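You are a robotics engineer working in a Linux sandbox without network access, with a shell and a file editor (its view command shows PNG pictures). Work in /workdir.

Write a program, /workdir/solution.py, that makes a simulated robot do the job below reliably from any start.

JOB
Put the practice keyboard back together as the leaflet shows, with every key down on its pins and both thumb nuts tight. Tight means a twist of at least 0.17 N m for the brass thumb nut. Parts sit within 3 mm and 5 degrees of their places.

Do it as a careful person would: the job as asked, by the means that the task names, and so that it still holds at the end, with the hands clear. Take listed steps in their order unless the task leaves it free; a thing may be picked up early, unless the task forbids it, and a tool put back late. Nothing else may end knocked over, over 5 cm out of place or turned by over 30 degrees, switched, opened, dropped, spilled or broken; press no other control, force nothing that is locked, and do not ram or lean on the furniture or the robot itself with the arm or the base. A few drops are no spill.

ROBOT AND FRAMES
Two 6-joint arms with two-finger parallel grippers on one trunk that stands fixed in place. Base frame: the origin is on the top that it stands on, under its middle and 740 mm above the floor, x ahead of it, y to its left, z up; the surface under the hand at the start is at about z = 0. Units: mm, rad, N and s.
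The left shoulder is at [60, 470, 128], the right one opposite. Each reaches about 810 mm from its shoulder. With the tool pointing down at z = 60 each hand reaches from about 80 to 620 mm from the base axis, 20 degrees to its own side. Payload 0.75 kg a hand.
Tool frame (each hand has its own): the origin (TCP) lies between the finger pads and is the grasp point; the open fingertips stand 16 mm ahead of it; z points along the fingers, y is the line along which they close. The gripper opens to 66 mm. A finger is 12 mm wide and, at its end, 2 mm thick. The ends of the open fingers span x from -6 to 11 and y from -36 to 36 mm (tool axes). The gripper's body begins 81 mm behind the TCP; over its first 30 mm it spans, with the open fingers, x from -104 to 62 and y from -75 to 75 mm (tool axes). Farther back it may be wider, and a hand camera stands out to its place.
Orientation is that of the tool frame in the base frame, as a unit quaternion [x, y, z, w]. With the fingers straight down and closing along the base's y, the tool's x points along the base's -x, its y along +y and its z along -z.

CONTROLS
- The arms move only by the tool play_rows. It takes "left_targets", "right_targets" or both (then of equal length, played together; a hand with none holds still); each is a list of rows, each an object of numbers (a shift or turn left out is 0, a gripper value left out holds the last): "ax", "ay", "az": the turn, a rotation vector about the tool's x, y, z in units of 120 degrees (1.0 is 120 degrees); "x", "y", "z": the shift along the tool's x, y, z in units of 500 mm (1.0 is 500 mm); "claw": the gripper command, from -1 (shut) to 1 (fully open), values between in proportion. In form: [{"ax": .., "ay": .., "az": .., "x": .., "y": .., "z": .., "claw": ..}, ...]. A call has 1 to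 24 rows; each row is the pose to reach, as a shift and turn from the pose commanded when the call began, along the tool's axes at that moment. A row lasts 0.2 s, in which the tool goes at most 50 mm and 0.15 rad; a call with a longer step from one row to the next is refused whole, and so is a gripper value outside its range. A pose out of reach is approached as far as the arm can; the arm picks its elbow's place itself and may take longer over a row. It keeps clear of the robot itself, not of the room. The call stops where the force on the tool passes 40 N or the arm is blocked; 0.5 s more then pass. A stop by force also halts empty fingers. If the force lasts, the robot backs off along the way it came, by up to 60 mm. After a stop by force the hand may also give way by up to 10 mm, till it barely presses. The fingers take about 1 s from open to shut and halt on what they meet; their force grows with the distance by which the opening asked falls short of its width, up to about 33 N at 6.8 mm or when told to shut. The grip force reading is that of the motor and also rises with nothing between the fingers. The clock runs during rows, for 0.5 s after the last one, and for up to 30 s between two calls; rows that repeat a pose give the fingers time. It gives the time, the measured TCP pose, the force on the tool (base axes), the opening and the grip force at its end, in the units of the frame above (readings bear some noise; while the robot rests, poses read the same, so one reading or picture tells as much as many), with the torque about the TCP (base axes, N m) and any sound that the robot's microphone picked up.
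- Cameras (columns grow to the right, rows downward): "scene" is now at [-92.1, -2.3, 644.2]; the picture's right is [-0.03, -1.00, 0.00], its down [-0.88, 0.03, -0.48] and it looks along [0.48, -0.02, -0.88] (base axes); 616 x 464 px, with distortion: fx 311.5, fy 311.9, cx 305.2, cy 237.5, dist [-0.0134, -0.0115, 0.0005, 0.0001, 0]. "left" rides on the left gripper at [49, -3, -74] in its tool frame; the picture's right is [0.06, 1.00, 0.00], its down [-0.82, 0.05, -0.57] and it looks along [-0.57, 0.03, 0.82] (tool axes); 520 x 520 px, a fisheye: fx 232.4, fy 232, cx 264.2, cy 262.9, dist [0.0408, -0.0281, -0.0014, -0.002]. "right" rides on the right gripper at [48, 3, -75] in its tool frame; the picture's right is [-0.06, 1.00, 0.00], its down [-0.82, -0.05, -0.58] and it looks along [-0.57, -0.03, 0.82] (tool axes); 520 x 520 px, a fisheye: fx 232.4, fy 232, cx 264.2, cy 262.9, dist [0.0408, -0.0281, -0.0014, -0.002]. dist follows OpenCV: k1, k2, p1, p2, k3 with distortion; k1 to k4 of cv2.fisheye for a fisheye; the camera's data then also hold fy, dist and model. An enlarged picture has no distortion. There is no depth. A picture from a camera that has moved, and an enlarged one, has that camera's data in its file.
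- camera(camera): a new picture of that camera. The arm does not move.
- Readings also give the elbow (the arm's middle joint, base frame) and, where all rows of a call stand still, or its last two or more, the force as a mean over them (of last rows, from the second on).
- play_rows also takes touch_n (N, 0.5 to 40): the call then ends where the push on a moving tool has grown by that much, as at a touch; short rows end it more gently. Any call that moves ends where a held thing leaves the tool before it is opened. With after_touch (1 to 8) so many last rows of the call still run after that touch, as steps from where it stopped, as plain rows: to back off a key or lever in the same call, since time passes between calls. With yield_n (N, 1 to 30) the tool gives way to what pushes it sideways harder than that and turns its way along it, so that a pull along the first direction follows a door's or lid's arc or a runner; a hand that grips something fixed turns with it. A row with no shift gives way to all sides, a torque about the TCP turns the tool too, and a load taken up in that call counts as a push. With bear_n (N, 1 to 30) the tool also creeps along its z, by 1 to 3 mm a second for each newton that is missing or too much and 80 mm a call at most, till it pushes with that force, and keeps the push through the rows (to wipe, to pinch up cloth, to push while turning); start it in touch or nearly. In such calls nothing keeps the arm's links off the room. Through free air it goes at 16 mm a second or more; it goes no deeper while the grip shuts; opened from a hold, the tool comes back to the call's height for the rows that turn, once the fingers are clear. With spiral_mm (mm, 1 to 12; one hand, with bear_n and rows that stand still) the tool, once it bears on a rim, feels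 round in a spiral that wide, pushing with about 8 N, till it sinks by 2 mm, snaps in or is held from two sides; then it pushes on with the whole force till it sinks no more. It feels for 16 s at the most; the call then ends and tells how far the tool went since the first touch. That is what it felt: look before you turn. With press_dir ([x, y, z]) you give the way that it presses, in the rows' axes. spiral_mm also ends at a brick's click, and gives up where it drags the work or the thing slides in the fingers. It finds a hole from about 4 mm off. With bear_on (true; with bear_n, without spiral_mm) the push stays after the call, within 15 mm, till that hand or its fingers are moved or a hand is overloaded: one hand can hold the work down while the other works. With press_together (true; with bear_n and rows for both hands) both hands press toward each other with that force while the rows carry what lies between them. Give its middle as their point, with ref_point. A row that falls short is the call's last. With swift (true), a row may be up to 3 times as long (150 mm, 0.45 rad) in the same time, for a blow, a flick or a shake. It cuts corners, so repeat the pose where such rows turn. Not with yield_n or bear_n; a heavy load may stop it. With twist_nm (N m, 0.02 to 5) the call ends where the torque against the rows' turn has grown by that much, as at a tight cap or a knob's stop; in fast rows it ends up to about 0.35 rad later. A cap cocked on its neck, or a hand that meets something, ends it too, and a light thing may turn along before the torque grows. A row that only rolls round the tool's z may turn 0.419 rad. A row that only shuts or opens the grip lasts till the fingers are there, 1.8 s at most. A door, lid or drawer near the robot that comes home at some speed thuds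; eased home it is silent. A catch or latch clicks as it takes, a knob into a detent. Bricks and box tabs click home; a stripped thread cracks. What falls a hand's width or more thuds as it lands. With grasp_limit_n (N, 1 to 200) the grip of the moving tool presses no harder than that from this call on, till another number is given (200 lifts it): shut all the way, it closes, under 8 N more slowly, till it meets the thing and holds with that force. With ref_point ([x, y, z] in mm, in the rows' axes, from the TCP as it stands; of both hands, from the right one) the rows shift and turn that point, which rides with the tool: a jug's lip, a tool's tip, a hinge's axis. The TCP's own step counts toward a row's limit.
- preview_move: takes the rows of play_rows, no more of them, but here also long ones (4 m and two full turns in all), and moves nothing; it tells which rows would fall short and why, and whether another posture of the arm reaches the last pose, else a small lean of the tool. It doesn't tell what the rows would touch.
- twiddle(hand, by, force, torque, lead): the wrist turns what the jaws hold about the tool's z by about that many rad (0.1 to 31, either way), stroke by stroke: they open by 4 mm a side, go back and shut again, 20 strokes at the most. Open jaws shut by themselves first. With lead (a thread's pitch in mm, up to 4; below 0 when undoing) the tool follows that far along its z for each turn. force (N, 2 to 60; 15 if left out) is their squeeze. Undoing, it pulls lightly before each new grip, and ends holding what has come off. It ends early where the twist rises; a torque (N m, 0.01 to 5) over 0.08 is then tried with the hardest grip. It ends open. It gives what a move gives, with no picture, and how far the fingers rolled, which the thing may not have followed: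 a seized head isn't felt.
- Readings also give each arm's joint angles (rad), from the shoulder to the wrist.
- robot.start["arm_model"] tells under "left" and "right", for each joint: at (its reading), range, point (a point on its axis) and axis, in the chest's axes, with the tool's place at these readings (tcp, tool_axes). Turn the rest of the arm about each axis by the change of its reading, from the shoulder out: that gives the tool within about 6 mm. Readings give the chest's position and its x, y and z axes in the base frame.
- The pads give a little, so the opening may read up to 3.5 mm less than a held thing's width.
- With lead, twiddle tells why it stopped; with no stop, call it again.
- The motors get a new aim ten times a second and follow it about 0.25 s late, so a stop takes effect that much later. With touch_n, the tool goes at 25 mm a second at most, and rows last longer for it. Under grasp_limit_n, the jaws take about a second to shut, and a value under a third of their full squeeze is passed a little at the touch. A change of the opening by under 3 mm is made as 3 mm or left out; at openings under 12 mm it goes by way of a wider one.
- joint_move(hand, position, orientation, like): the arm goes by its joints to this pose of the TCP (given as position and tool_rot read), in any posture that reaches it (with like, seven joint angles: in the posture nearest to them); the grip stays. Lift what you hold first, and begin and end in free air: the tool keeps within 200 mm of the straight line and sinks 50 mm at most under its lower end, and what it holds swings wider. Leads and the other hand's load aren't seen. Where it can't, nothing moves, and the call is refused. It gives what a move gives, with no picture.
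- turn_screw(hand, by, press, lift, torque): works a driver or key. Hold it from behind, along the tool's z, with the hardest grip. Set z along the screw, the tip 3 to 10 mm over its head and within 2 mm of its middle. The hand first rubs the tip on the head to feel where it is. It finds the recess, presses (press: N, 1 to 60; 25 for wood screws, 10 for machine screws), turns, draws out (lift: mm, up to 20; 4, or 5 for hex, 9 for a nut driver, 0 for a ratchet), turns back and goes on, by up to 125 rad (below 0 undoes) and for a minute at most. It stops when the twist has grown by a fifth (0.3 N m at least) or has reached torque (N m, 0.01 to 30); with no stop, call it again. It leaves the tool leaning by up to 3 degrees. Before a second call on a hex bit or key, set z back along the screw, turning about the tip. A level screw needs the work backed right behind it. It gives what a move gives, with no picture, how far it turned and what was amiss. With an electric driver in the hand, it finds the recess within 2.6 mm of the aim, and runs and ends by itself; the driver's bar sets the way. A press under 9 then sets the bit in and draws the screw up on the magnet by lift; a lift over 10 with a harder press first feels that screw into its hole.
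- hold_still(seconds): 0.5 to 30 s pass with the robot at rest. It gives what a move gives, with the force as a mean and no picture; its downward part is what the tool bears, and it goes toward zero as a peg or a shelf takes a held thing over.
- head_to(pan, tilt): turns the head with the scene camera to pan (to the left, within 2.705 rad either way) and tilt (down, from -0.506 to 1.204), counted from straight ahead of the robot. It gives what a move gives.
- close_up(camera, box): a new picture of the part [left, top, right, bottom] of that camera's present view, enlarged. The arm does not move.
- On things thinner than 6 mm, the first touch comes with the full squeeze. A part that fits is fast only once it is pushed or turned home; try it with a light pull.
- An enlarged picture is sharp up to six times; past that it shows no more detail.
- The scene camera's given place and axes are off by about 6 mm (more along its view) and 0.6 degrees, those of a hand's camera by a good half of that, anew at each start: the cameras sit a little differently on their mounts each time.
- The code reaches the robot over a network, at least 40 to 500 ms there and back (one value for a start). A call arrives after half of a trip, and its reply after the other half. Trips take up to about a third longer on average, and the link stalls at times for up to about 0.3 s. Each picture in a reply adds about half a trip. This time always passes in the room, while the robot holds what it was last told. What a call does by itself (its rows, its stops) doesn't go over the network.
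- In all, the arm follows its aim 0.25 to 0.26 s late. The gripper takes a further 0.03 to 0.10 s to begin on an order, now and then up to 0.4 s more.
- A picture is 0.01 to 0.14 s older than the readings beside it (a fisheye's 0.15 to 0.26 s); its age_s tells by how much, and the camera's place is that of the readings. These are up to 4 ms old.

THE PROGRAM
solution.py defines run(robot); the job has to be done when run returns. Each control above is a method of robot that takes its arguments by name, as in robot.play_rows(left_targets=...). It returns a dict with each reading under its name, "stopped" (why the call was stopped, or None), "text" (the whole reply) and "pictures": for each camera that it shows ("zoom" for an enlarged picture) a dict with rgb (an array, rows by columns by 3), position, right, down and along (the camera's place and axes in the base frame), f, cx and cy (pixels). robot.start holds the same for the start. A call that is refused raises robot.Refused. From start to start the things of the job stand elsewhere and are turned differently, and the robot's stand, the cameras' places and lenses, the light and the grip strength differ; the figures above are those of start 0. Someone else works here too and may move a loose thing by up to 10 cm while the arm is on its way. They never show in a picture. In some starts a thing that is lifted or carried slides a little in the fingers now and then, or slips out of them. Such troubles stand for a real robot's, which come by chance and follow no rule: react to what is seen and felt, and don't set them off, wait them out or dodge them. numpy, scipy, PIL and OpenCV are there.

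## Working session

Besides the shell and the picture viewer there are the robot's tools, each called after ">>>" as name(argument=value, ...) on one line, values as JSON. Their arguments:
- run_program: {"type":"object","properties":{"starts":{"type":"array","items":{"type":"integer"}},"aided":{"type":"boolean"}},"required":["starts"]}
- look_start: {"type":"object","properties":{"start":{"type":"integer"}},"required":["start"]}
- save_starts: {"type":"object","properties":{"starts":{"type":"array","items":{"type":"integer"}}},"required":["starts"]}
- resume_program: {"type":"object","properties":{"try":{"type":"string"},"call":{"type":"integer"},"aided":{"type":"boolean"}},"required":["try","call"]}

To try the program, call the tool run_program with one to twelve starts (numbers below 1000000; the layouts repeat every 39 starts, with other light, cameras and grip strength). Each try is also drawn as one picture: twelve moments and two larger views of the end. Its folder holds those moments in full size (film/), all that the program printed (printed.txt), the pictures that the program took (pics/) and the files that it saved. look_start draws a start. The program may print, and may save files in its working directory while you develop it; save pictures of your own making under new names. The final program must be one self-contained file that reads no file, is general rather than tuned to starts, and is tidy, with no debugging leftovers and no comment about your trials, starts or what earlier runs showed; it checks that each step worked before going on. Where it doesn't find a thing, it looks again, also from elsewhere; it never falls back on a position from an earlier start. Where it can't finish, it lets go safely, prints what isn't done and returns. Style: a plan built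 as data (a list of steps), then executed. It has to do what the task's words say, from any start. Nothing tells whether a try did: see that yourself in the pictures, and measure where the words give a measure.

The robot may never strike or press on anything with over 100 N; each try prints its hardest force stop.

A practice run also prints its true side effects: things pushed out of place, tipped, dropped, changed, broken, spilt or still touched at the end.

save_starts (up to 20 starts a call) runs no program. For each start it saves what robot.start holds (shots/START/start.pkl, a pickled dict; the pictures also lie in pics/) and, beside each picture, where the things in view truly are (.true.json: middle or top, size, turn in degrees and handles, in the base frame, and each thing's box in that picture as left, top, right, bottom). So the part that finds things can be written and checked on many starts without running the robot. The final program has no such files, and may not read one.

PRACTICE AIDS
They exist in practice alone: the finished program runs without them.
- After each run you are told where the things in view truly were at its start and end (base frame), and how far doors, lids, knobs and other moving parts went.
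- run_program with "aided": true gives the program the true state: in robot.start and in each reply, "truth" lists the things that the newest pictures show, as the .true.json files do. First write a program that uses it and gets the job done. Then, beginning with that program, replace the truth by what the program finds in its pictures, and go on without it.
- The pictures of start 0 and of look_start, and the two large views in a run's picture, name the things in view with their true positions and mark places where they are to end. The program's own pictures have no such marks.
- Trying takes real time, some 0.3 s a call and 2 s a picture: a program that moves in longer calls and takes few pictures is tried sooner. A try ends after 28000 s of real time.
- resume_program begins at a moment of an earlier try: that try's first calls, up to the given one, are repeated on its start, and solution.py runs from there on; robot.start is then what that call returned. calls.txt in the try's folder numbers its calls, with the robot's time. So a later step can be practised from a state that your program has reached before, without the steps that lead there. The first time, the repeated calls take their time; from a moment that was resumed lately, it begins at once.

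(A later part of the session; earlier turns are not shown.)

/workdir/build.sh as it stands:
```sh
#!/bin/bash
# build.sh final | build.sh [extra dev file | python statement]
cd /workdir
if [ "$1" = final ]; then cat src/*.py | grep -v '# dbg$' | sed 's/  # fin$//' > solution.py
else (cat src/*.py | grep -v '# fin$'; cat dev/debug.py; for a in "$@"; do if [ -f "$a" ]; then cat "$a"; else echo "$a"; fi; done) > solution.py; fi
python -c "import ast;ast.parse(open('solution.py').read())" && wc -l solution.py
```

View /workdir/pics/tmp.png

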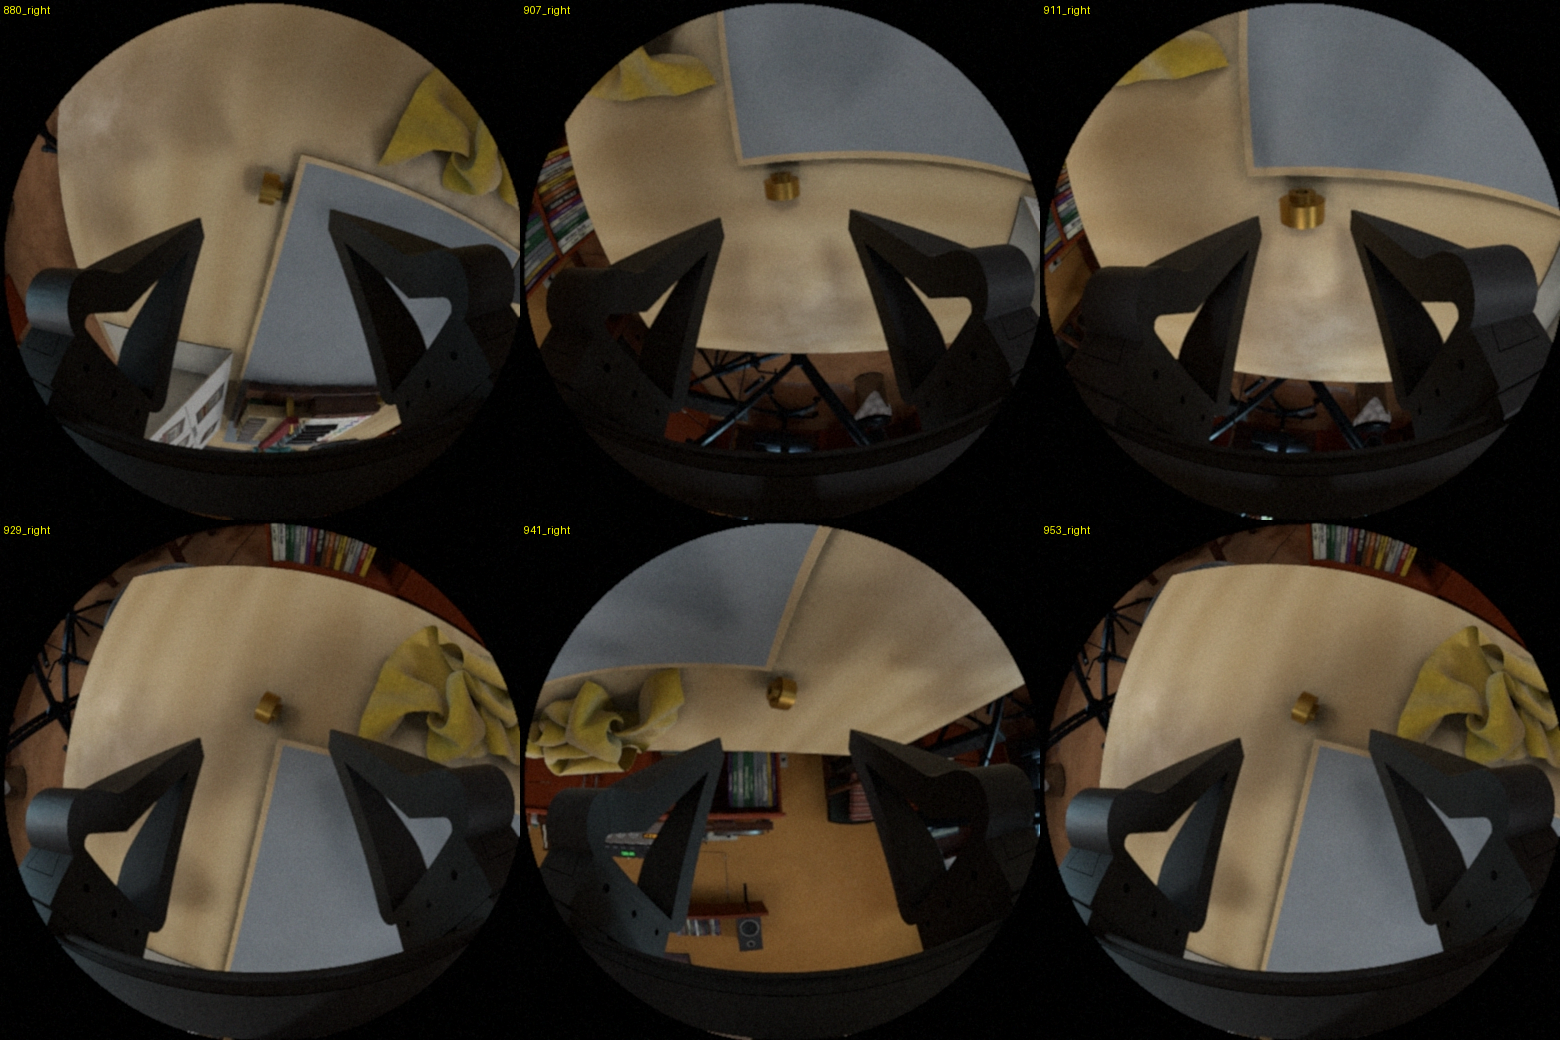

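View /workdir/pics/tmp2.png

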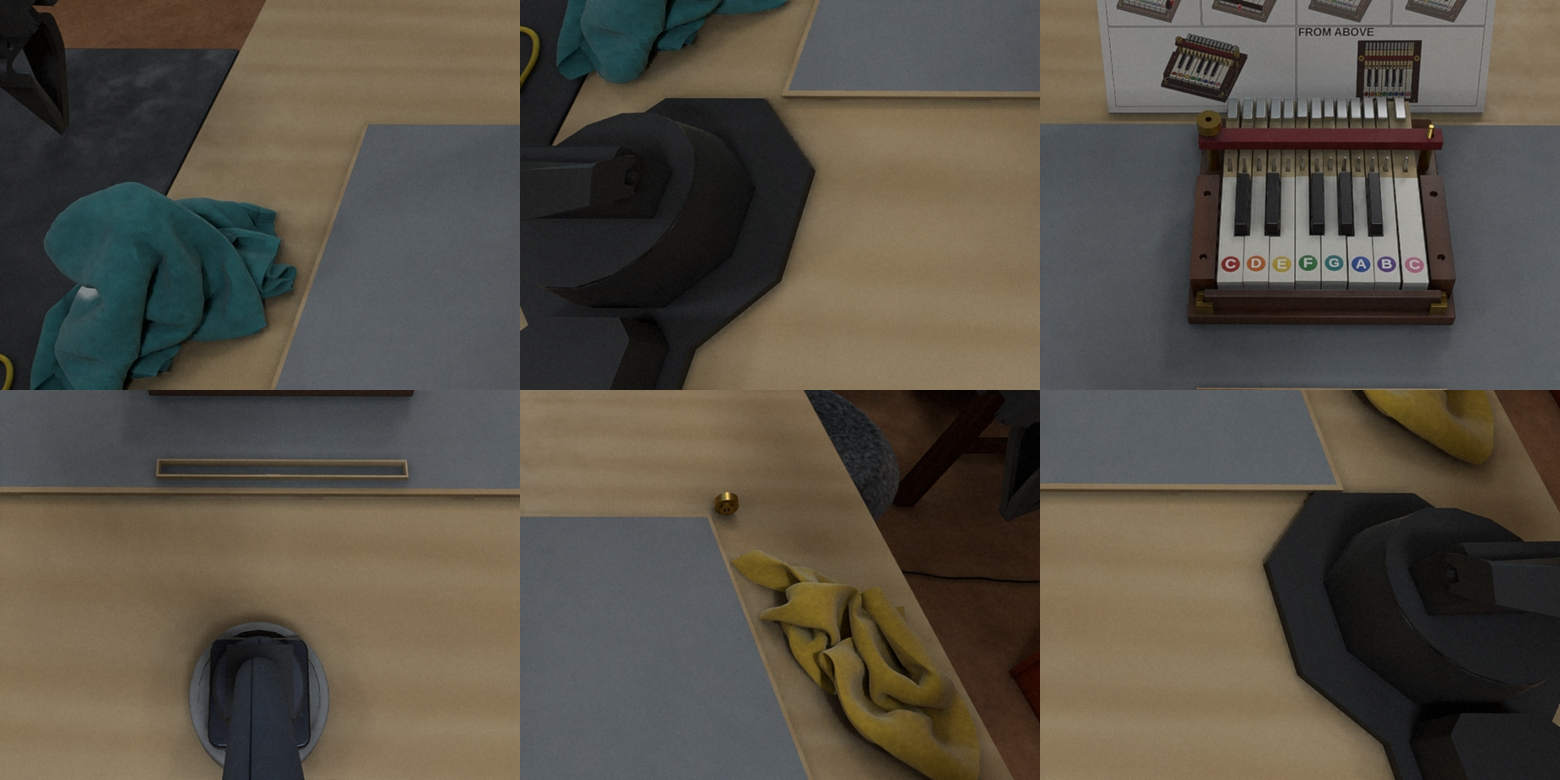

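```bash
cd /workdir; cat src/f_find.py
```

```text
# ------------------------------------------------------------ finding parts

WORK_AREA = ((-20, 660), (-620, 620))
TONES = np.array([[1 / 3, 1, 0], [1 / 3, -1, 1], [1 / 3, 0, -1]])
ANY_FACE = [turn(X, angle) for angle in (0, 90, -90, 180)]
SURE = 0.55

# A way in which a part may lie: how it is turned about its length, whether on top of other parts, and how likely that is.
Lie = namedtuple('Lie', 'rest on_top odds')
UPRIGHT = [Lie(np.eye(3), False, 1.0)]


def lies_of(kind, fallen):
    """The ways in which a part may lie: on any face or, a nut, tipped onto its rim; after a fall also on top or aslant."""
    faces = [turn(X, angle) for angle in (0, 180, 90, 39)] if kind.round else ANY_FACE
    lies = UPRIGHT + [Lie(face, False, 0.9) for face in faces[1:]]
    if fallen:
        lies += [Lie(face, True, 0.85) for face in faces]
        lies += [Lie(turn(X, angle) @ face, False, 0.8) for face in faces for angle in (28, -28) if not kind.round]
    return lies


def mosaic(pictures, f=900.0):
    """One view from several enlarged pictures of a camera at rest."""
    tiles = [View(picture) for picture in pictures]
    span = np.vstack([(np.array([0 * t.size, t.size]) - 0.5 - t.c) / t.f for t in tiles])
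    c, size = -span.min(0) * f, (np.ptp(span, axis=0) * f).astype(int)
    rgb = np.zeros((size[1], size[0], 3), np.uint8)
    for t in tiles:
        cv2.warpAffine(t.rgb, np.c_[np.diag(f / t.f), c - t.c * f / t.f], tuple(size), rgb, cv2.INTER_LINEAR,
                       cv2.BORDER_TRANSPARENT)
    return View(dict(pictures[0], rgb=rgb, f=f, cx=c[0], cy=c[1]))


def likeness(tones, wanted, slack=1.0):
    """From 0 to 1: how well brightness and hue, as TONES gives them, match."""
    miss = np.square(tones - wanted)
    hue = 0.07 + 0.1 * np.hypot(wanted[..., 1], wanted[..., 2])
    return np.exp(-0.5 * (miss[..., 0] / 0.09 + (miss[..., 1] + miss[..., 2]) / hue ** 2) / slack ** 2)


def paint_tones(names, light=1.0):
    return (np.log(np.array([PAINT[name] for name in names]) * np.reshape(light, (-1, 1)) + 14) @ TONES).astype(np.float32)


def ground_under(points, world):
    """Height of the highest body, or of the table, at each point's place."""
    eye = np.r_[points[:, :2].mean(0), 1e6]
    rays = unit(points * [1, 1, 0] - eye)
    depth = np.min([np.full(len(points), np.inf)] + [shape.hit(apply(inv(T), eye), rays @ T[:3, :3])[0] for shape, T in world], 0)
    return np.where(np.isfinite(depth), eye[2] + depth * rays[:, 2], 0)


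def resting(kind, T, supports):
    """The pose in which a part comes to rest when it is let down from T onto these bodies."""
    for _ in range(2):
        points, weight = apply(T, kind.skin), apply(T, kind.shape.middle * [0, 0, 1])
        arms = np.c_[np.ones(len(points)), points[:, :2] - weight[:2]]
        need = ground_under(points, supports) - points[:, 2]
        low = need > need.max() - 40
        lift, along_x, along_y = linprog([1, 0, 0], -arms[low], -need[low], bounds=[(None, None), (-0.3, 0.3), (-0.3, 0.3)]).x
        T = nudged(T, np.array([0, 0, lift, along_y, -along_x, 0]), weight)
    return T


class Finder:
    """Searches one view for parts, among what the known world doesn't explain."""

    def __init__(self, view, world):
        self.view, self.world, self.eye = view, list(world), view.T[:3, 3]
        self.mat = [body for body in world if body[0] is MAT]
        self.cell = max(1, int(view.f[0] / 400))
        self.pixels = np.stack(np.meshgrid(*(np.arange(0, n, self.cell) for n in view.size)), -1)
        self.tones = (view.log[::self.cell, ::self.cell] @ TONES).astype(np.float32)
        self.depth, self.expected = np.zeros(self.pixels.shape[:2]), np.zeros_like(self.tones)
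        body = self._expect(np.s_[:, :])
        self.behind_hands = cv2.dilate((body >= len(world)).astype(np.uint8), np.ones((33, 33))) > 0
        self.plain = np.zeros(body.shape, np.float32)
        if self.mat:
            width = int(45 * view.f[0] / self.cell / self.eye[2]) * 2 + 1
            around = cv2.medianBlur(np.ascontiguousarray(view.rgb[::self.cell, ::self.cell]), min(width, 151))
            self.plain = likeness(self.tones, (np.log(around + 14.0) @ TONES).astype(np.float32), 0.8)
        on_mat = np.isin(body, [i for i, (shape, _) in enumerate(world) if shape is MAT])
        if on_mat.sum() > 500:
            self.tones -= np.median(self.tones[on_mat], 0) - paint_tones(['mat'])
        else:
            middle = np.all(np.abs(view.on_level(self.pixels, 0)[..., :2] - [310, 0]) < [200, 400], -1)
            self.tones -= np.median(self.tones[middle], 0) - paint_tones(['mat', 'mat', 'table']).mean(0)
        self.taken = (body >= 0) & ~on_mat
        self._explain()

    def _expect(self, window):
        size = self.depth[window].shape
        rays = np.array_split(self.view.rays(self.pixels[window].reshape(-1, 2)), size[0] * size[1] // 20000 + 1)
        depth, body, _, colour = map(np.concatenate, zip(*(trace(self.world + self.view.grippers, self.eye, part)
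                                                           for part in rays)))
        self.depth[window], self.expected[window] = depth.reshape(size), (colour @ TONES).reshape(*size, 3)
        return body.reshape(size)

    def _explain(self):
        taken = cv2.dilate(self.taken.astype(np.uint8), np.ones((3, 3))) > 0
        self.familiar = np.maximum(likeness(self.tones, self.expected, 2.0), taken)
        self.explained = np.maximum(self.plain, np.where(taken, 0.3 + 0.7 * likeness(self.tones, self.expected, 2.0),
                                                         likeness(self.tones, self.expected, 0.8)))

    def learn(self, shape, T):
        """Adds a body to what is known."""
        self.world.append((shape, T))
        cells = np.maximum(self.view.project(apply(T, shape.corners)) // self.cell, 0).astype(int)
        window = np.s_[max(cells[:, 1].min() - 4, 0):cells[:, 1].max() + 5, max(cells[:, 0].min() - 4, 0):cells[:, 0].max() + 5]
        if self.depth[window].size:
            self.taken[window] |= self._expect(window) == len(self.world) - 1
            self._explain()

    def _cells(self, points):
        pixels = self.view.project(points)
        cells = np.clip(np.rint(pixels / self.cell).astype(int), 0, np.array(self.depth.shape[::-1]) - 1)
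        cells = cells[..., 1], cells[..., 0]
        return cells, self.view.shows(pixels) & ~self.behind_hands[cells]

    def _odds(self, spots, near):
        """How likely a part is to lie at these spots: on the mat, or near the place where it was last."""
        odds = np.ones(len(spots))
        for shape, T in self.mat:
            odds /= 1 + (np.maximum(np.abs(apply(inv(T), spots)) - shape.bounds[1], 0)[:, :2].max(1) / 150) ** 2
        if near is None:
            return odds
        return np.maximum(0.5 * odds, 1 / (1 + (np.linalg.norm((spots - near)[:, :2], axis=1) / 150) ** 2))

    def _evidence(self, points, normals, paints):
        """For patches of some guesses: their likeness, how much they speak for a new part, and whether they are in view."""
        cells, shown = self._cells(points)
        sight = self.eye - points
        distance = np.linalg.norm(sight, axis=-1)
        shown &= (np.sum(sight * normals, -1) > 0.2 * distance) & (self.depth[cells] > distance - 8)
        up = normals[..., 2] > 0.7
        wanted = np.where(up[..., None], paint_tones(paints), paint_tones(paints, SIDE_SHADE))
        like, old = likeness(self.tones[cells], wanted, np.where(up & (paints != 'brass'), 1.15, 1.9)), self.explained[cells]
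        return like, (0.1 + 0.9 * like) * (1 - old) - old * (1 - like), shown

    def guesses(self, kind, rest, supports, count, near):
        """The likeliest poses for a part of this kind that lies with one of its faces on the supports."""
        points, normals, paints = kind.patches
        outward = RANDOM.permutation(np.flatnonzero(normals @ rest[2] > -0.7))[:300]
        points = (points - kind.shape.middle) @ rest.T
        height = kind.shape.middle @ rest[2] - (kind.skin @ rest[2]).min()
        pitch = 8 if kind is KEY_FRAME else 3
        grid = np.stack(np.meshgrid(*(np.arange(lo, hi, pitch) for lo, hi in WORK_AREA), 0.0), -1)
        spots = grid.reshape(-1, 3)
        spots[:, 2] = cv2.dilate(ground_under(spots, supports).reshape(grid.shape[:2]), np.ones((5, 5))).ravel() + height
        odd = np.max([likeness(self.tones, tone, 1.9)
                      for light in (1, SIDE_SHADE) for tone in paint_tones(kind.paints, light)], 0)
        odd = cv2.morphologyEx((odd * (1 - self.explained) > 0.35).astype(np.uint8), cv2.MORPH_OPEN, np.ones((2, 2)))
        cells, shown = self._cells(spots)
        spots = spots[shown & (cv2.dilate(odd, np.ones((11, 11)))[cells] > 0)].astype(np.float32)
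        odds = self._odds(spots, near)
        turns = np.array([turn(Z, a) for a in np.arange(0, 360, kind.turn_step)], np.float32)
        spot, which = (a.ravel() for a in np.indices((len(spots), len(turns))))
        for used, kept in ((12, 60000), (40, 6000), (300, 6000)):
            chosen = outward[:used]
            offsets, facing = (np.einsum('tij,nj->tni', turns, a) for a in (points[chosen], normals[chosen] @ rest.T))
            merit = np.zeros(len(spot))
            for part in np.array_split(np.arange(len(spot)), len(spot) * used // 200000 + 1):
                _, news, shown = self._evidence(spots[spot[part], None] + offsets[which[part]],
                                                facing[which[part]], paints[chosen])
                merit[part] = odds[spot[part]] * np.sum(news * shown, 1) / (shown.sum(1) + 0.1 * len(chosen))
            best = np.argsort(-merit)[:kept]
            spot, which, merit = spot[best], which[best], merit[best]
        found = []
        while len(spot) and len(found) < count and merit[0] > 0.03:
            R = turns[which[0]].astype(float) @ rest
            found.append(pose(spots[spot[0]] - R @ kind.shape.middle, R))
            close = np.linalg.norm(spots[spot] - spots[spot[0]], axis=1) < 14
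            close &= turns[which, :, 0] @ turns[which[0], :, 0] > (-2 if kind.round and abs(rest[2, 2]) > 0.9 else 0.9)
            spot, which, merit = spot[~close], which[~close], merit[~close]
        return found

    def settle(self, kind, T, supports):
        """Lets a guess down onto the supports along its line of sight; gives the pose and how far off that may be."""
        if kind is KEY_FRAME:
            return T, spread((6, 6, 5), (0.6, 0.6, 3))
        if np.abs(T[2, :3]).max() < 0.99:
            return T, spread(3, (5, 5, 12 if kind.round else 2.5))
        middle, T = apply(T, kind.shape.middle), resting(kind, T, supports)
        rise = apply(T, kind.shape.middle)[2] - middle[2]
        T = resting(kind, shifted(T, (self.eye - middle) * [1, 1, 0] * rise / (self.eye - middle)[2]), supports)
        return T, spread((3, 3, 2), (2, 2, 12 if kind.round else 2.5))

    def judge(self, kind, T, doubt):
        """Fits a guess to the edges; gives the pose and a merit that counts edges, colours and surroundings."""
        result = fit([self.view], [(kind.shape, T)], self.world, doubt, apply(T, kind.shape.middle), searches=2, limit=400)
        T = result.motion @ T
        points, normals, paints = kind.patches
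        like, news, shown = self._evidence(apply(T, points), normals @ T[:3, :3].T, paints)
        if result.count < 12 or shown.sum() < 0.12 * len(shown) or not self._dot_agrees(kind, T):
            return T, 0.0
        self.debug = (result.score, result.count, like[shown].mean(), news[shown].mean(), self._stands_out(kind, T))  # dbg
        return T, result.score * np.sqrt(like[shown].mean() * self._stands_out(kind, T)) * np.clip(news[shown].mean() / 0.1, 0, 1)

    def _stands_out(self, kind, T):
        """How much of the picture just around a part shows the table, the mat or known bodies."""
        if not self.mat:
            return 1.0
        outline = np.zeros(self.depth.shape, np.uint8)
        cells = np.rint(self.view.project(apply(T, kind.skin)) / self.cell).astype(np.int32)
        cv2.fillConvexPoly(outline, cv2.convexHull(cells), 1)
        ring = cv2.dilate(outline, np.ones((13, 13))) > cv2.dilate(outline, np.ones((5, 5)))
        return self.familiar[ring].mean() if ring.any() else 0.0

    def _dot_agrees(self, kind, T):
        dots = [solid for solid in kind.shape.solids if solid.top in DOTS]
        if not dots or unit(self.eye - T[:3, 3]) @ T[:3, 2] < 0.3:
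            return True
        ring = dots[0].corners.mean((0, 1, 2)) + [r * turn(Z, a)[0] for r in (3, 5, 6.5) for a in range(0, 360, 20)]
        hue = unit(self.tones[self._cells(apply(T, ring))[0]].mean(0)[1:] - paint_tones(['ivory'])[0, 1:])
        agreement = unit(paint_tones(DOTS)[:, 1:] - paint_tones(['ivory'])[0, 1:]) @ hue
        return agreement[DOTS.index(dots[0].top)] > agreement.max() - 0.03

    def find(self, kind, lies, tries, near=None):
        """The likeliest pose of one more part of this kind that lies in one of these ways, and its merit."""
        best, solid = (None, 0.0), [body for body in self.world if body[0].owner is not None]
        for lie in lies:
            supports = solid if lie.on_top else self.mat
            for guess in self.guesses(kind, lie.rest, supports, tries, near):
                T, merit = self.judge(kind, *self.settle(kind, guess, supports))
                best = max(best, (T, merit * lie.odds), key=itemgetter(1))
                if best[1] > SURE and not kind.round:
                    return best
        return best
```

```bash
cd /workdir; sed -n 1,182p src/h_bench.py; cat dev/debug.py | head -90
```

```text
# ---------------------------------------------------------------- the bench

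TRAVEL_HEIGHT = 120.0
GAZES = (dict(pan=0, tilt=0.98), dict(pan=0.12, tilt=0.9), dict(pan=-0.12, tilt=1.05))
MAT_AT, LEAFLET_AT = pose((-65, 0, 0)), pose((128, 0, 0))


class Part:
    """A part and what is known of it: it lies somewhere, is in a hand, or sits in the frame.

    at is its pose in the world, in its holder's tool frame or, once it has a place, in the key frame.
    """

    def __init__(self, bench, kind):
        self.bench, self.kind = bench, kind
        self.at = self.holder = self.place = None
        self.width, self.losses, self.last_seen, self.doubted = 0.0, 0, None, False

    def _base(self):
        return self.holder.pose() if self.holder else self.bench.frame if self.place else np.eye(4)

    @property
    def T(self):
        return self._base() @ self.at

    @property
    def body(self):
        return self.kind.shape, self.T

    @property
    def middle(self):
        return apply(self.T, self.kind.shape.middle)

    def put(self, T, holder=None, place=None):
        self.holder, self.place = holder, place
        self.at = None if T is None else inv(self._base()) @ T

    def lose(self):
        self.last_seen, self.losses = self.middle, self.losses + 1
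        self.put(None)


class Bench:
    """The robot's picture of the table, with the ways to look at it and to move about over it."""

    def __init__(self, robot):
        self.robot = robot
        left, right = self.arms = [Arm(robot, side) for side in ('left', 'right')]
        left.other, right.other = right, left
        self.parts = [Part(self, place.kind) for place in PLACES]
        self.frame, self.head, self.scene_error = None, None, np.eye(4)
        self.fixtures, self.gazes = [(STAND, np.eye(4))], list(GAZES)

    def arm_beside(self, point):
        return self.arms[int(point[1] < 0)]

    def held_by(self, arm):
        return next((part for part in self.parts if part.holder is arm), None)

    def seated(self, place):
        return next((part for part in self.parts if part.place is place), None)

    def missing(self, kind=None):
        return [part for part in self.parts if part.at is None and kind in (None, part.kind)]

    def keyboard(self, without=None):
        """The frame and the parts that sit in it."""
        if self.frame is None:
            return []
        return [(FRAME, self.frame)] + [part.body for part in self.parts if part.place and part is not without]

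    def surroundings(self, without=None):
        return self.fixtures + [part.body for part in self.parts
                                if part.at is not None and not part.place and part is not without]

    def world(self, without=None):
        return self.keyboard(without) + self.surroundings(without)

    def grippers(self, *arms):
        return [body for arm in arms or self.arms for body in gripper(arm.pose(), arm.gap)]

    # ---- pictures

    def look(self, arm):
        view = View(self.robot.camera(camera=arm.side)['pictures'][arm.side])
        view.T, view.grippers = arm.eye(), self.grippers()
        return view

    def peer(self, point):
        """An empty hand's view of a point, past its fingers and from as nearly straight above as the arm can reach."""
        arm = self.arm_beside(point)
        self.park(arm.other)
        past = (point + 50 * unit(point - arm.chain.shoulder)) * [1, 1, 0]
        for drawn, tilt in product(np.arange(0, 1, 0.1), (0, 15, 30)):
            T = arm.pointing(past * (1 - drawn) + drawn * np.array([300, 150 * arm.chain.sign, 0]), 160, tilt, 0)
            if arm.room(T) > 0.1 and clearance(apply(T, OPEN_SKIN), self.world()) > 20:
                break
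        self.travel(arm, T)
        arm.grip(OPEN)
        return self.look(arm)

    def overview(self):
        """The work area as the head camera sees it, enlarged, with the hands out of the way."""
        for arm in self.arms:
            self.park(arm)
        self.robot.head_to(**self.gazes[0])
        self.head = whole = View(self.robot.camera(camera='scene')['pictures']['scene'])
        outline = whole.project([(x, y, 0) for x in WORK_AREA[0] for y in (*WORK_AREA[1], 0)])
        low, high = np.maximum(outline.min(0), 0), np.minimum(outline.max(0), whole.size)
        size = (high - low) / [3, 2]
        boxes = [np.r_[np.maximum(low + size * cell - 8, 0), np.minimum(low + size * np.add(cell, 1) + 8, whole.size)]
                 for cell in np.ndindex(3, 2)]
        view = mosaic([self.robot.close_up(camera='scene', box=box.tolist())['pictures']['zoom'] for box in boxes])
        view.T, view.grippers = self.scene_error @ view.T, self.grippers()
        return view

    def _register(self, view, doubt, without):
        """The motion that lays the keyboard on a picture of it, or None if it isn't made out there."""
        pivot, keyboard = apply(self.frame, FRAME.middle), self.keyboard(without)
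        rest = self.surroundings() + ([without.body] if without and without.place else [])
        rough = best_fit([view], keyboard, rest, doubt, pivot, 0.5, 4)
        if rough.score < 0.3:
            log('register failed %.2f' % rough.score)  # dbg
            keep('frame', view, self.world())  # dbg
            return None
        frame, *seated = ((shape, rough.motion @ T) for shape, T in keyboard)
        fine = fit([view], [frame], seated + rest, spread(0.7, 0.3), pivot, searches=0, reaches=(3, 2, 2))
        log('  frame %.2f %.2f' % (rough.score, fine.score), fine.count, step_between(np.eye(4), fine.motion @ rough.motion, pivot) * [1, 1, 1, 57.3, 57.3, 57.3])  # dbg
        return fine.motion @ rough.motion

    def sight_frame(self, view, without=None):
        """Measures the frame's pose anew from a picture."""
        for doubt in (spread(1.5, 0.4), spread((5, 5, 2), (0.5, 0.5, 1.5))):
            if (motion := self._register(view, doubt, without)) is not None:
                self.frame = motion @ self.frame
                return
        raise Trouble('the frame is not where it was')

    def find_frame(self, view):
        """Finds the frame again, in ever wider rings round where it was."""
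        pivot, rest = apply(self.frame, FRAME.middle), self.surroundings()
        for count in range(60):
            start = pose(16 * np.sqrt(count) * turn(Z, 137.5 * count)[0])
            result = fit([view], [(shape, start @ T) for shape, T in self.keyboard()], rest, spread((8, 8, 1), (0.2, 0.2, 3)),
                         apply(start, pivot), searches=3, limit=400)
            if result.score > 0.4:
                self.frame = result.motion @ start @ self.frame
                return self.sight_frame(view)
        raise Trouble('the frame was not found again')

    def glance(self, without=None):
        """A list with the head camera's enlarged view of the keyboard, set right by the frame; empty if that fails."""
        outline = self.head.project(apply(self.frame, np.vstack([FRAME.corners, FRAME.corners + 25 * Z])))
        box = np.r_[np.maximum(outline.min(0) - 3, 0), np.minimum(outline.max(0) + 3, self.head.size)]
        view = View(self.robot.close_up(camera='scene', box=box.tolist())['pictures']['zoom'])
        view.T, view.grippers = self.scene_error @ view.T, self.grippers()
        motion = self._register(view, spread(1.5, 0.4), without)
        if motion is None:
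            return []
        view.T = inv(motion) @ view.T
        return [view]

    def sight(self, views, part, doubt, tries=3, slide=0):
        """Measures a part's pose anew from pictures; gives the share of its edges that were found.

        For a held part, doubt counts along the tool's axes and about the pinch.  With slide, the last view is
        searched for a bar's ends as well, about so many mm either way.
        """
        shape, start = part.body
        still, about = self.world(part), part.holder.pose() @ pose(PINCH) if part.holder else pose(part.middle)

        def fitted(T, sigma):
            result = best_fit(views, [(shape, T)], still, sigma, about[:3, 3], 0.55, tries, about[:3, :3])
            return result.score, result.motion @ T

        score, T = fitted(start, doubt)
        if slide and part.kind in BARS:
            slid = fitted(shifted(T, slide_to_ends(views[-1], (shape, T), still, slide)), np.minimum(doubt, spread(1, 2.5)))
            log('  slide %.2f %.2f' % (score, slid[0]), apart(T, slid[1]))  # dbg
            if slid[0] > score - 0.03:
                score, T = slid
        log('  sight', part.kind.name, '%.2f' % score, step_between(start, T, part.middle) * [1, 1, 1, 57.3, 57.3, 57.3])  # dbg


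import pickle, time, os, traceback
np.set_printoptions(precision=2, suppress=True, linewidth=220)
_LOG = open('log.txt', 'w'); _T0 = time.time(); _N = [0]
def log(*a):
    print('%4.0f' % (time.time() - _T0), *a, file=_LOG); _LOG.flush()
def keep(name, view, world):
    _N[0] += 1
    shapes = {id(v): k for k, v in globals().items() if isinstance(v, Shape)}
    shapes.update({id(v): f'WHITE_KEYS[{i}]' for i, v in enumerate(WHITE_KEYS)}); shapes.update({id(v): f'FINGERS[{i}]' for i, v in FINGERS.items()})
    d = {k: v for k, v in view.__dict__.items() if k not in ('log', 'rgb', 'grippers')}
    d['png'] = cv2.imencode('.png', view.rgb)[1]
    pickle.dump((d, [(shapes[id(s)], T) for s, T in world], [(shapes[id(s)], T) for s, T in view.grippers]), open('k%03d_%s.pkl' % (_N[0], name), 'wb'))
    log('    [k%03d]' % _N[0])

RESUME = None
ONLY = None
class Counted:
    def __init__(self, robot): self._r, self.n = robot, 0
    def __getattr__(self, name):
        f = getattr(self._r, name)
        if not callable(f) or name == 'Refused': return f
        def g(**k):
            self.n += 1
            return f(**k)
        return g
def _named():
    d = {k: v for k, v in globals().items() if isinstance(v, (Shape, Kind))}
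    for n in ('WHITE_KEYS', 'KEYS', 'PLACES'): d.update({f'{n}[{i}]': v for i, v in enumerate(globals()[n])})
    return d
_AT = [0]
def skip(bench, step):
    i = [s is step for s in PLAN].index(True)
    return i < _AT[0] or (ONLY and i not in ONLY)
def dump(bench, step):
    i = [s is step for s in PLAN].index(True)
    names = {id(v): k for k, v in _named().items()}; names[id(bench.robot)] = 'robot'
    names.update({id(c): c.__name__ for c in (Bench, Arm, Part, Chain, View)})
    class P(pickle.Pickler):
        def persistent_id(self, o): return names.get(id(o))
    for a in bench.arms: a.reply = {k: v for k, v in a.reply.items() if k.startswith(('left', 'right')) or k in ('t', 'stopped', 'text')}
    if bench.head is not None: bench.head.rgb = bench.head.log = None
    with open('state_%02d_call%d.pkl' % (i, bench.robot.n), 'wb') as f: P(f).dump(bench)
def load_state(path, robot):
    class U(pickle.Unpickler):
        def persistent_load(self, k): return robot if k == 'robot' else eval(k)
    return U(open(path, 'rb')).load()
def resumed(robot):
    import glob
    run, step, *call = RESUME
    fs = sorted(glob.glob('/workdir/runs/%s/state_%02d_call*.pkl' % (run, step)), key=lambda f: int(f.split('call')[-1][:-4]))
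    f = next((f for f in fs if call and f.endswith('call%d.pkl' % call[0])), fs[0])
    _AT[0], robot.n = step, int(f.split('call')[-1][:-4])
    bench = load_state(f, robot)
    bench.__dict__.setdefault('gazes', list(GAZES))
    bench.arms[0].other, bench.arms[1].other = bench.arms[::-1]
    for a in bench.arms: a.__dict__.setdefault('mishaps', [])
    if call and call[0] != robot.n:
        robot.n = call[0]
        for a in bench.arms:
            a._read(robot.start); a.aim = a._command(a.q); a.lag_doubt += np.diag([0.006, 0]) ** 2
    return bench
```

```bash
cd /workdir; ./build.sh >/dev/null; cp solution.py /tmp/devsol.py; cp solution_final_041.py solution.py; cat dev/lib.py; cat dev/nutdrop.py; cat runs/041_start416/pics/929_right.json | head -c 900; echo; cat runs/041_start416/pics/921_zoom.json | head -c 600; echo; grep -n "class View" -A32 solution.py; grep -n "^NUT\|THUMB_NUT\|^def nut\|NUT_SHAPE" solution.py; ls runs/036_start211 | head -20; ls runs/036_start211 | wc -l
```

```text
import glob,pickle,json,sys,time
for _f in sorted(glob.glob('/workdir/src/*.py')): exec(compile(open(_f).read(),_f,'exec'))
from PIL import Image
def log(*a):print(*a)
def keep(*a,**k):pass
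np.set_printoptions(precision=2,suppress=True,linewidth=200)
def loadpic(path):
    path=path[:-4] if path.endswith('.png') else path
    c=json.load(open(path+'.json'));c['rgb']=np.array(Image.open(path+'.png').convert('RGB'));return c
def overlay(view,world,bodies=None,scale=2,gain=1.0,colour=(0,255,255),box=None):
    im=np.clip(cv2.resize(view.rgb,None,fx=scale,fy=scale,interpolation=cv2.INTER_CUBIC).astype(float)*gain,0,255).astype(np.uint8)
    bodies=[i for i in range(len(world)) if world[i][0].owner is not None] if bodies is None else bodies
    if len(bodies):
        e=Edges(view,[world[i] for i in bodies]+[w for i,w in enumerate(world) if i not in bodies]+view.grippers,len(bodies),pitch=3,limit=6000)
        for p in e.pixels:
            u,v=np.rint((p+.5)*scale-.5).astype(int);im[v,u]=colour
            if scale>=3: im[v:v+2,u:u+2]=colour
    if box is not None: im=im[int(box[1]*scale):int(box[3]*scale),int(box[0]*scale):int(box[2]*scale)]
    return im
def sheet(ims,cols,out='/workdir/pics/tmp.png',scale=1):
    h=max(i.shape[0] for i in ims);w=max(i.shape[1] for i in ims);rows=-(-len(ims)//cols)
    M=np.zeros((h*rows,w*cols,3),np.uint8)
    for k,i in enumerate(ims):M[k//cols*h:k//cols*h+i.shape[0],k%cols*w:k%cols*w+i.shape[1]]=i
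    if scale!=1:M=cv2.resize(M,None,fx=scale,fy=scale,interpolation=cv2.INTER_AREA)
    Image.fromarray(M).save(out)
MAT0=Shape([box((-161,161),(-428,428),(0,8),'mat','wood',sharp=0)])
NAMES={'red-':0,'oran':1,'yell':2,'gree':3,'teal':4,'blue':5,'purp':6,'pink':7}
def truth_world(truth,y0):
    W=[(FRAME,pose((402.7,y0,0))),(MAT0,pose((331,y0,0)))]
    for t in truth:
        n=t['name'][:4]
        if t['tilt']>0: continue
        sh=WHITE_KEYS[NAMES[n]] if n in NAMES else {'blac':BLACK_KEY,'chee':CHEEK,'fron':SLAT}[n]
        R=turn(Z,t['yaw']+{'chee':90,'fron':0}.get(n,90))
        W.append((sh,pose(np.array(t['centre'])-R@sh.middle,R)))
        W[-1][1][2,3]=t['foot_top_z'][0]
    return W
def darkmask(view):
    g=cv2.GaussianBlur(view.rgb,(0,0),1.5).astype(float);d=((g.max(2)<62)&(g.max(2)-g.min(2)<22)).astype(np.uint8)
    d=cv2.morphologyEx(d,cv2.MORPH_OPEN,np.ones((3,3)))
    n,l=cv2.connectedComponents(d);m=l==l[505,260];m[:215]=0
    return cv2.dilate(m.astype(np.uint8),np.ones((11,11)))>0
def render(view,world,step=1):
    w,h=view.size;uv=np.stack(np.meshgrid(np.arange(0,w,step),np.arange(0,h,step)),-1)
    r=view.rays(uv.reshape(-1,2));c=np.concatenate([trace(world,view.T[:3,3],r[i:i+20000])[3] for i in range(0,len(r),20000)])
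    return (np.exp(c)-14).reshape(uv.shape[0],uv.shape[1],3).clip(0,255).astype(np.uint8)
def refine(items,shape,sig_pose,sig_face=1.0,reach=3,cam=False):
    """items: (views, world, body indices sharing one motion[, masks]); returns offsets of the faces of shape"""
    nf=len(shape.solids)*6;H=np.eye(nf)/sig_face**2;g=np.zeros(nf)
    for views,world,B in items:
        Js=[];Ks=[];os_=[];ws=[]
        for v in views:
            e=Edges(v,world+v.grippers,len(B),pitch=3,limit=3000)
            if not len(e):continue
            off,bel=e.match(reach);K=np.zeros((len(e),nf))
            for i in range(len(e)):
                sh,T=world[e.body[i]]
                if sh is not shape:continue
                s=e.sample[i];o=sh.owner[s];ed=sh.edge[s]
                sl=e.slope[i]@T[:3,:3]
                if ed<12:
                    ax=ed//4;sb,sc=divmod(ed%4,2);fa,fb=2*((ax+1)%3)+sb,2*((ax+2)%3)+sc
                    N=np.linalg.inv(np.array([sh.normals[o,fa],sh.normals[o,fb],sh.along[s]]))
                    K[i,6*o+fa]=sl@N[:,0];K[i,6*o+fb]=sl@N[:,1]
                else:
                    r=unit((apply(inv(T),e.points[i])-sh.centre[o])*[1,1,0]);K[i,6*o]=sl@r;K[i,6*o+1]=sl[0];K[i,6*o+2]=sl[1]
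                    if ed<14:K[i,6*o+4+ed-12]=sl[2]*(2*(ed-12)-1)
            Js.append(e.jacobian(world[B[0]][1][:3,3]));Ks.append(K);os_.append(off);ws.append(bel/(1+(off/1.5)**2)/np.hypot(.45,.12/e.scale)**2/6)
        if not Js:continue
        J,K,o,w=np.vstack(Js),np.vstack(Ks),np.concatenate(os_),np.concatenate(ws)
        A=np.linalg.inv(J.T@(J*w[:,None])+np.diag(sig_pose**-2.));C=K.T@(J*w[:,None])
        H+=K.T@(K*w[:,None])-C@A@C.T;g+=K.T@(w*o)-C@A@(J.T@(w*o))
    x=np.linalg.solve(H,g);sd=np.sqrt(np.diag(np.linalg.inv(H)))
    for i,s in enumerate(shape.solids):
        c=s.corners;lo,hi=c.reshape(8,3).min(0),c.reshape(8,3).max(0);d=x[6*i:6*i+6];u=sd[6*i:6*i+6]
        if s.round:print(i,s.top,'rod x %.2f y %.2f r %.2f z %.2f %.2f'%(shape.centre[i,0]+d[1],shape.centre[i,1]+d[2],shape.radius[i]+d[0],lo[2]-d[4],hi[2]+d[5]),'d',d[[1,2,0,4,5]],'sd',u[[1,2,0,4,5]])
        else:print(i,s.top,np.c_[lo-d[::2],hi+d[1::2]].ravel(),'d',d,'sd',u)
    return x
def mosaic0(tiles,f=900.):
    vs=[View(t) for t in tiles];span=np.array([[(-.5-v.c)/v.f,(v.size-.5-v.c)/v.f] for v in vs]).reshape(-1,2)
    c=-span.min(0)*f;size=tuple((np.ptp(span,axis=0)*f).astype(int));rgb=np.zeros((size[1],size[0],3),np.uint8)
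    for v in vs:
        M=np.c_[np.diag(f/v.f),c-v.c*f/v.f]
        cv2.warpAffine(v.rgb,M,size,rgb,cv2.INTER_LINEAR,cv2.BORDER_TRANSPARENT)
    return View(dict(tiles[0],rgb=rgb,f=f,cx=c[0],cy=c[1]))
Y0={0:-70,32:-70,1:80,25:80,28:80,36:80,4:30,11:30,17:30,22:30,30:30,38:30}
def kept(run,n):
    f=glob.glob(f'/workdir/runs/{run}/k{n:03d}_*.pkl')[0];d,W,G=pickle.load(open(f,'rb'));rgb=cv2.imdecode(d.pop('png'),1)
    v=View(dict(right=X,down=Y,along=Z,position=X,f=1,cx=0,cy=0,rgb=rgb));v.__dict__.update(d)
    v.grippers=[(eval(s),T) for s,T in G];return v,[(eval(s),T) for s,T in W]
_left, _rng2 = [7], np.random.default_rng(int(time.time()) % 1000)
def _fit(bench, place):
    while _left[0]:
        part = fetch(bench, place); _left[0] -= 1
        arm = part.holder
        bench.sight([bench.look(arm)], part, spread(0.5, 0.5))
        while True:
            spot = apply(bench.frame, (_rng2.uniform(-130, 30), arm.chain.sign * _rng2.uniform(200, 330), _rng2.uniform(45, 90)))
            T = arm.pointing(spot, 12, _rng2.uniform(20, 50), _rng2.uniform(-2.5, 2.5), _rng2.uniform(-90, 90))
            if strain(arm, [T]) < 3 and clearance(apply(T, OPEN_SKIN), bench.world(part)) > 20: break
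        bench.travel(arm, T); log('DROP', spot); arm.grip(50); part.lose()
    fit_part(bench, place)
PLAN[21] = PLAN[21]._replace(action=_fit)
{"position": [507.8, -431.8, 178.0], "right": [-0.976, -0.2103, -0.056], "down": [-0.2125, 0.9764, 0.0371], "along": [0.0469, 0.0482, -0.9977], "f": 232.4, "cx": 264.2, "cy": 262.9, "fy": 232.0, "dist": [0.0408, -0.0281, -0.0014, -0.002], "model": "fisheye", "age_s": 0.189}
{"position": [-85.9, -0.1, 651.3], "right": [-0.0004, -1.0, 0.0], "down": [-0.8309, 0.0003, -0.5564], "along": [0.5564, -0.0002, -0.8309], "f": 948.3, "cx": 872.9, "cy": 298.8, "age_s": 0.05}
102:class View:
103-    """One picture with its lens, the pose of its camera and the grippers as they stood when it was taken."""
104-
105-    def __init__(self, picture):
106-        axes = np.array([picture['right'], picture['down'], picture['along']], float).T
107-        u, _, vt = np.linalg.svd(axes)
108-        self.T, self.grippers = pose(picture['position'], u @ vt), []
109-        self.f = np.array([picture['f'], picture.get('fy', picture['f'])], float)
110-        self.c = np.array([picture['cx'], picture['cy']], float)
111-        self.model = picture.get('model')
112-        self.k = picture.get('dist')
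113-        self.rgb = np.asarray(picture['rgb'])
114-        self.size = np.array(self.rgb.shape[1::-1])
115-        self.log = np.log(cv2.GaussianBlur(self.rgb.astype(np.float32), (0, 0), 0.7) + 14)
116-
117-    def _bend(self, r):
118-        k, r2 = self.k, r * r
119-        if self.model == 'fisheye':
120-            return 1 + r2 * (k[0] + r2 * (k[1] + r2 * (k[2] + r2 * k[3])))
121-        return 1 + r2 * (k[0] + r2 * k[1])
122-
123-    def _skew(self, p):
124-        r2 = np.sum(p * p, -1, keepdims=True)
125-        t = np.array([self.k[3], self.k[2]])
126-        return 2 * p * (p @ t)[..., None] + r2 * t
127-
128-    def project(self, points):
129-        q = (np.asarray(points, float) - self.T[:3, 3]) @ self.T[:3, :3]
130-        if self.model == 'fisheye':
131-            r = np.hypot(q[..., 0], q[..., 1])
132-            angle = np.minimum(np.arctan2(r, q[..., 2]), 1.5)
133-            p = q[..., :2] * (angle * self._bend(angle) / np.maximum(r, 1e-9))[..., None]
134-        else:
365:NUT_HEIGHT, NUT_HEAD, NUT_WIDTH, THREAD = 14.9, np.array([0, 0, 9.3]), 23.0, 6.0
429:NUT = bored([rod(0, 0, 11.73, (3.8, NUT_HEIGHT), 'brass'), rod(0, 0, 7.1, (0, 3.8), 'brass')], (0,), 2.95)
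445:NUT_TURNS = [turn(Z, a) for a in range(30, 360, 30)]
454:NUTS = Kind('thumb nut', NUT, alike=NUT_TURNS, spacing=2.5, turn_step=15)
476:NUT_PLACES = [Place(f'{side} thumb nut', NUTS, pose((STUD_X, y, POST_TOP + RAIL_HEIGHT + THREAD)), np.zeros((1, 3)),
1477:def nut_grasps():
calls.txt
film.png
k001_sight.pkl
k002_sight.pkl
k003_sight.pkl
k004_search.pkl
k005_sight.pkl
k006_sight.pkl
k007_sight.pkl
k008_search.pkl
k009_sight.pkl
k010_sight.pkl
k011_sight.pkl
k012_sight.pkl
k013_search.pkl
k014_sight.pkl
k015_sight.pkl
k016_sight.pkl
k017_search.pkl
k018_sight.pkl
164
```

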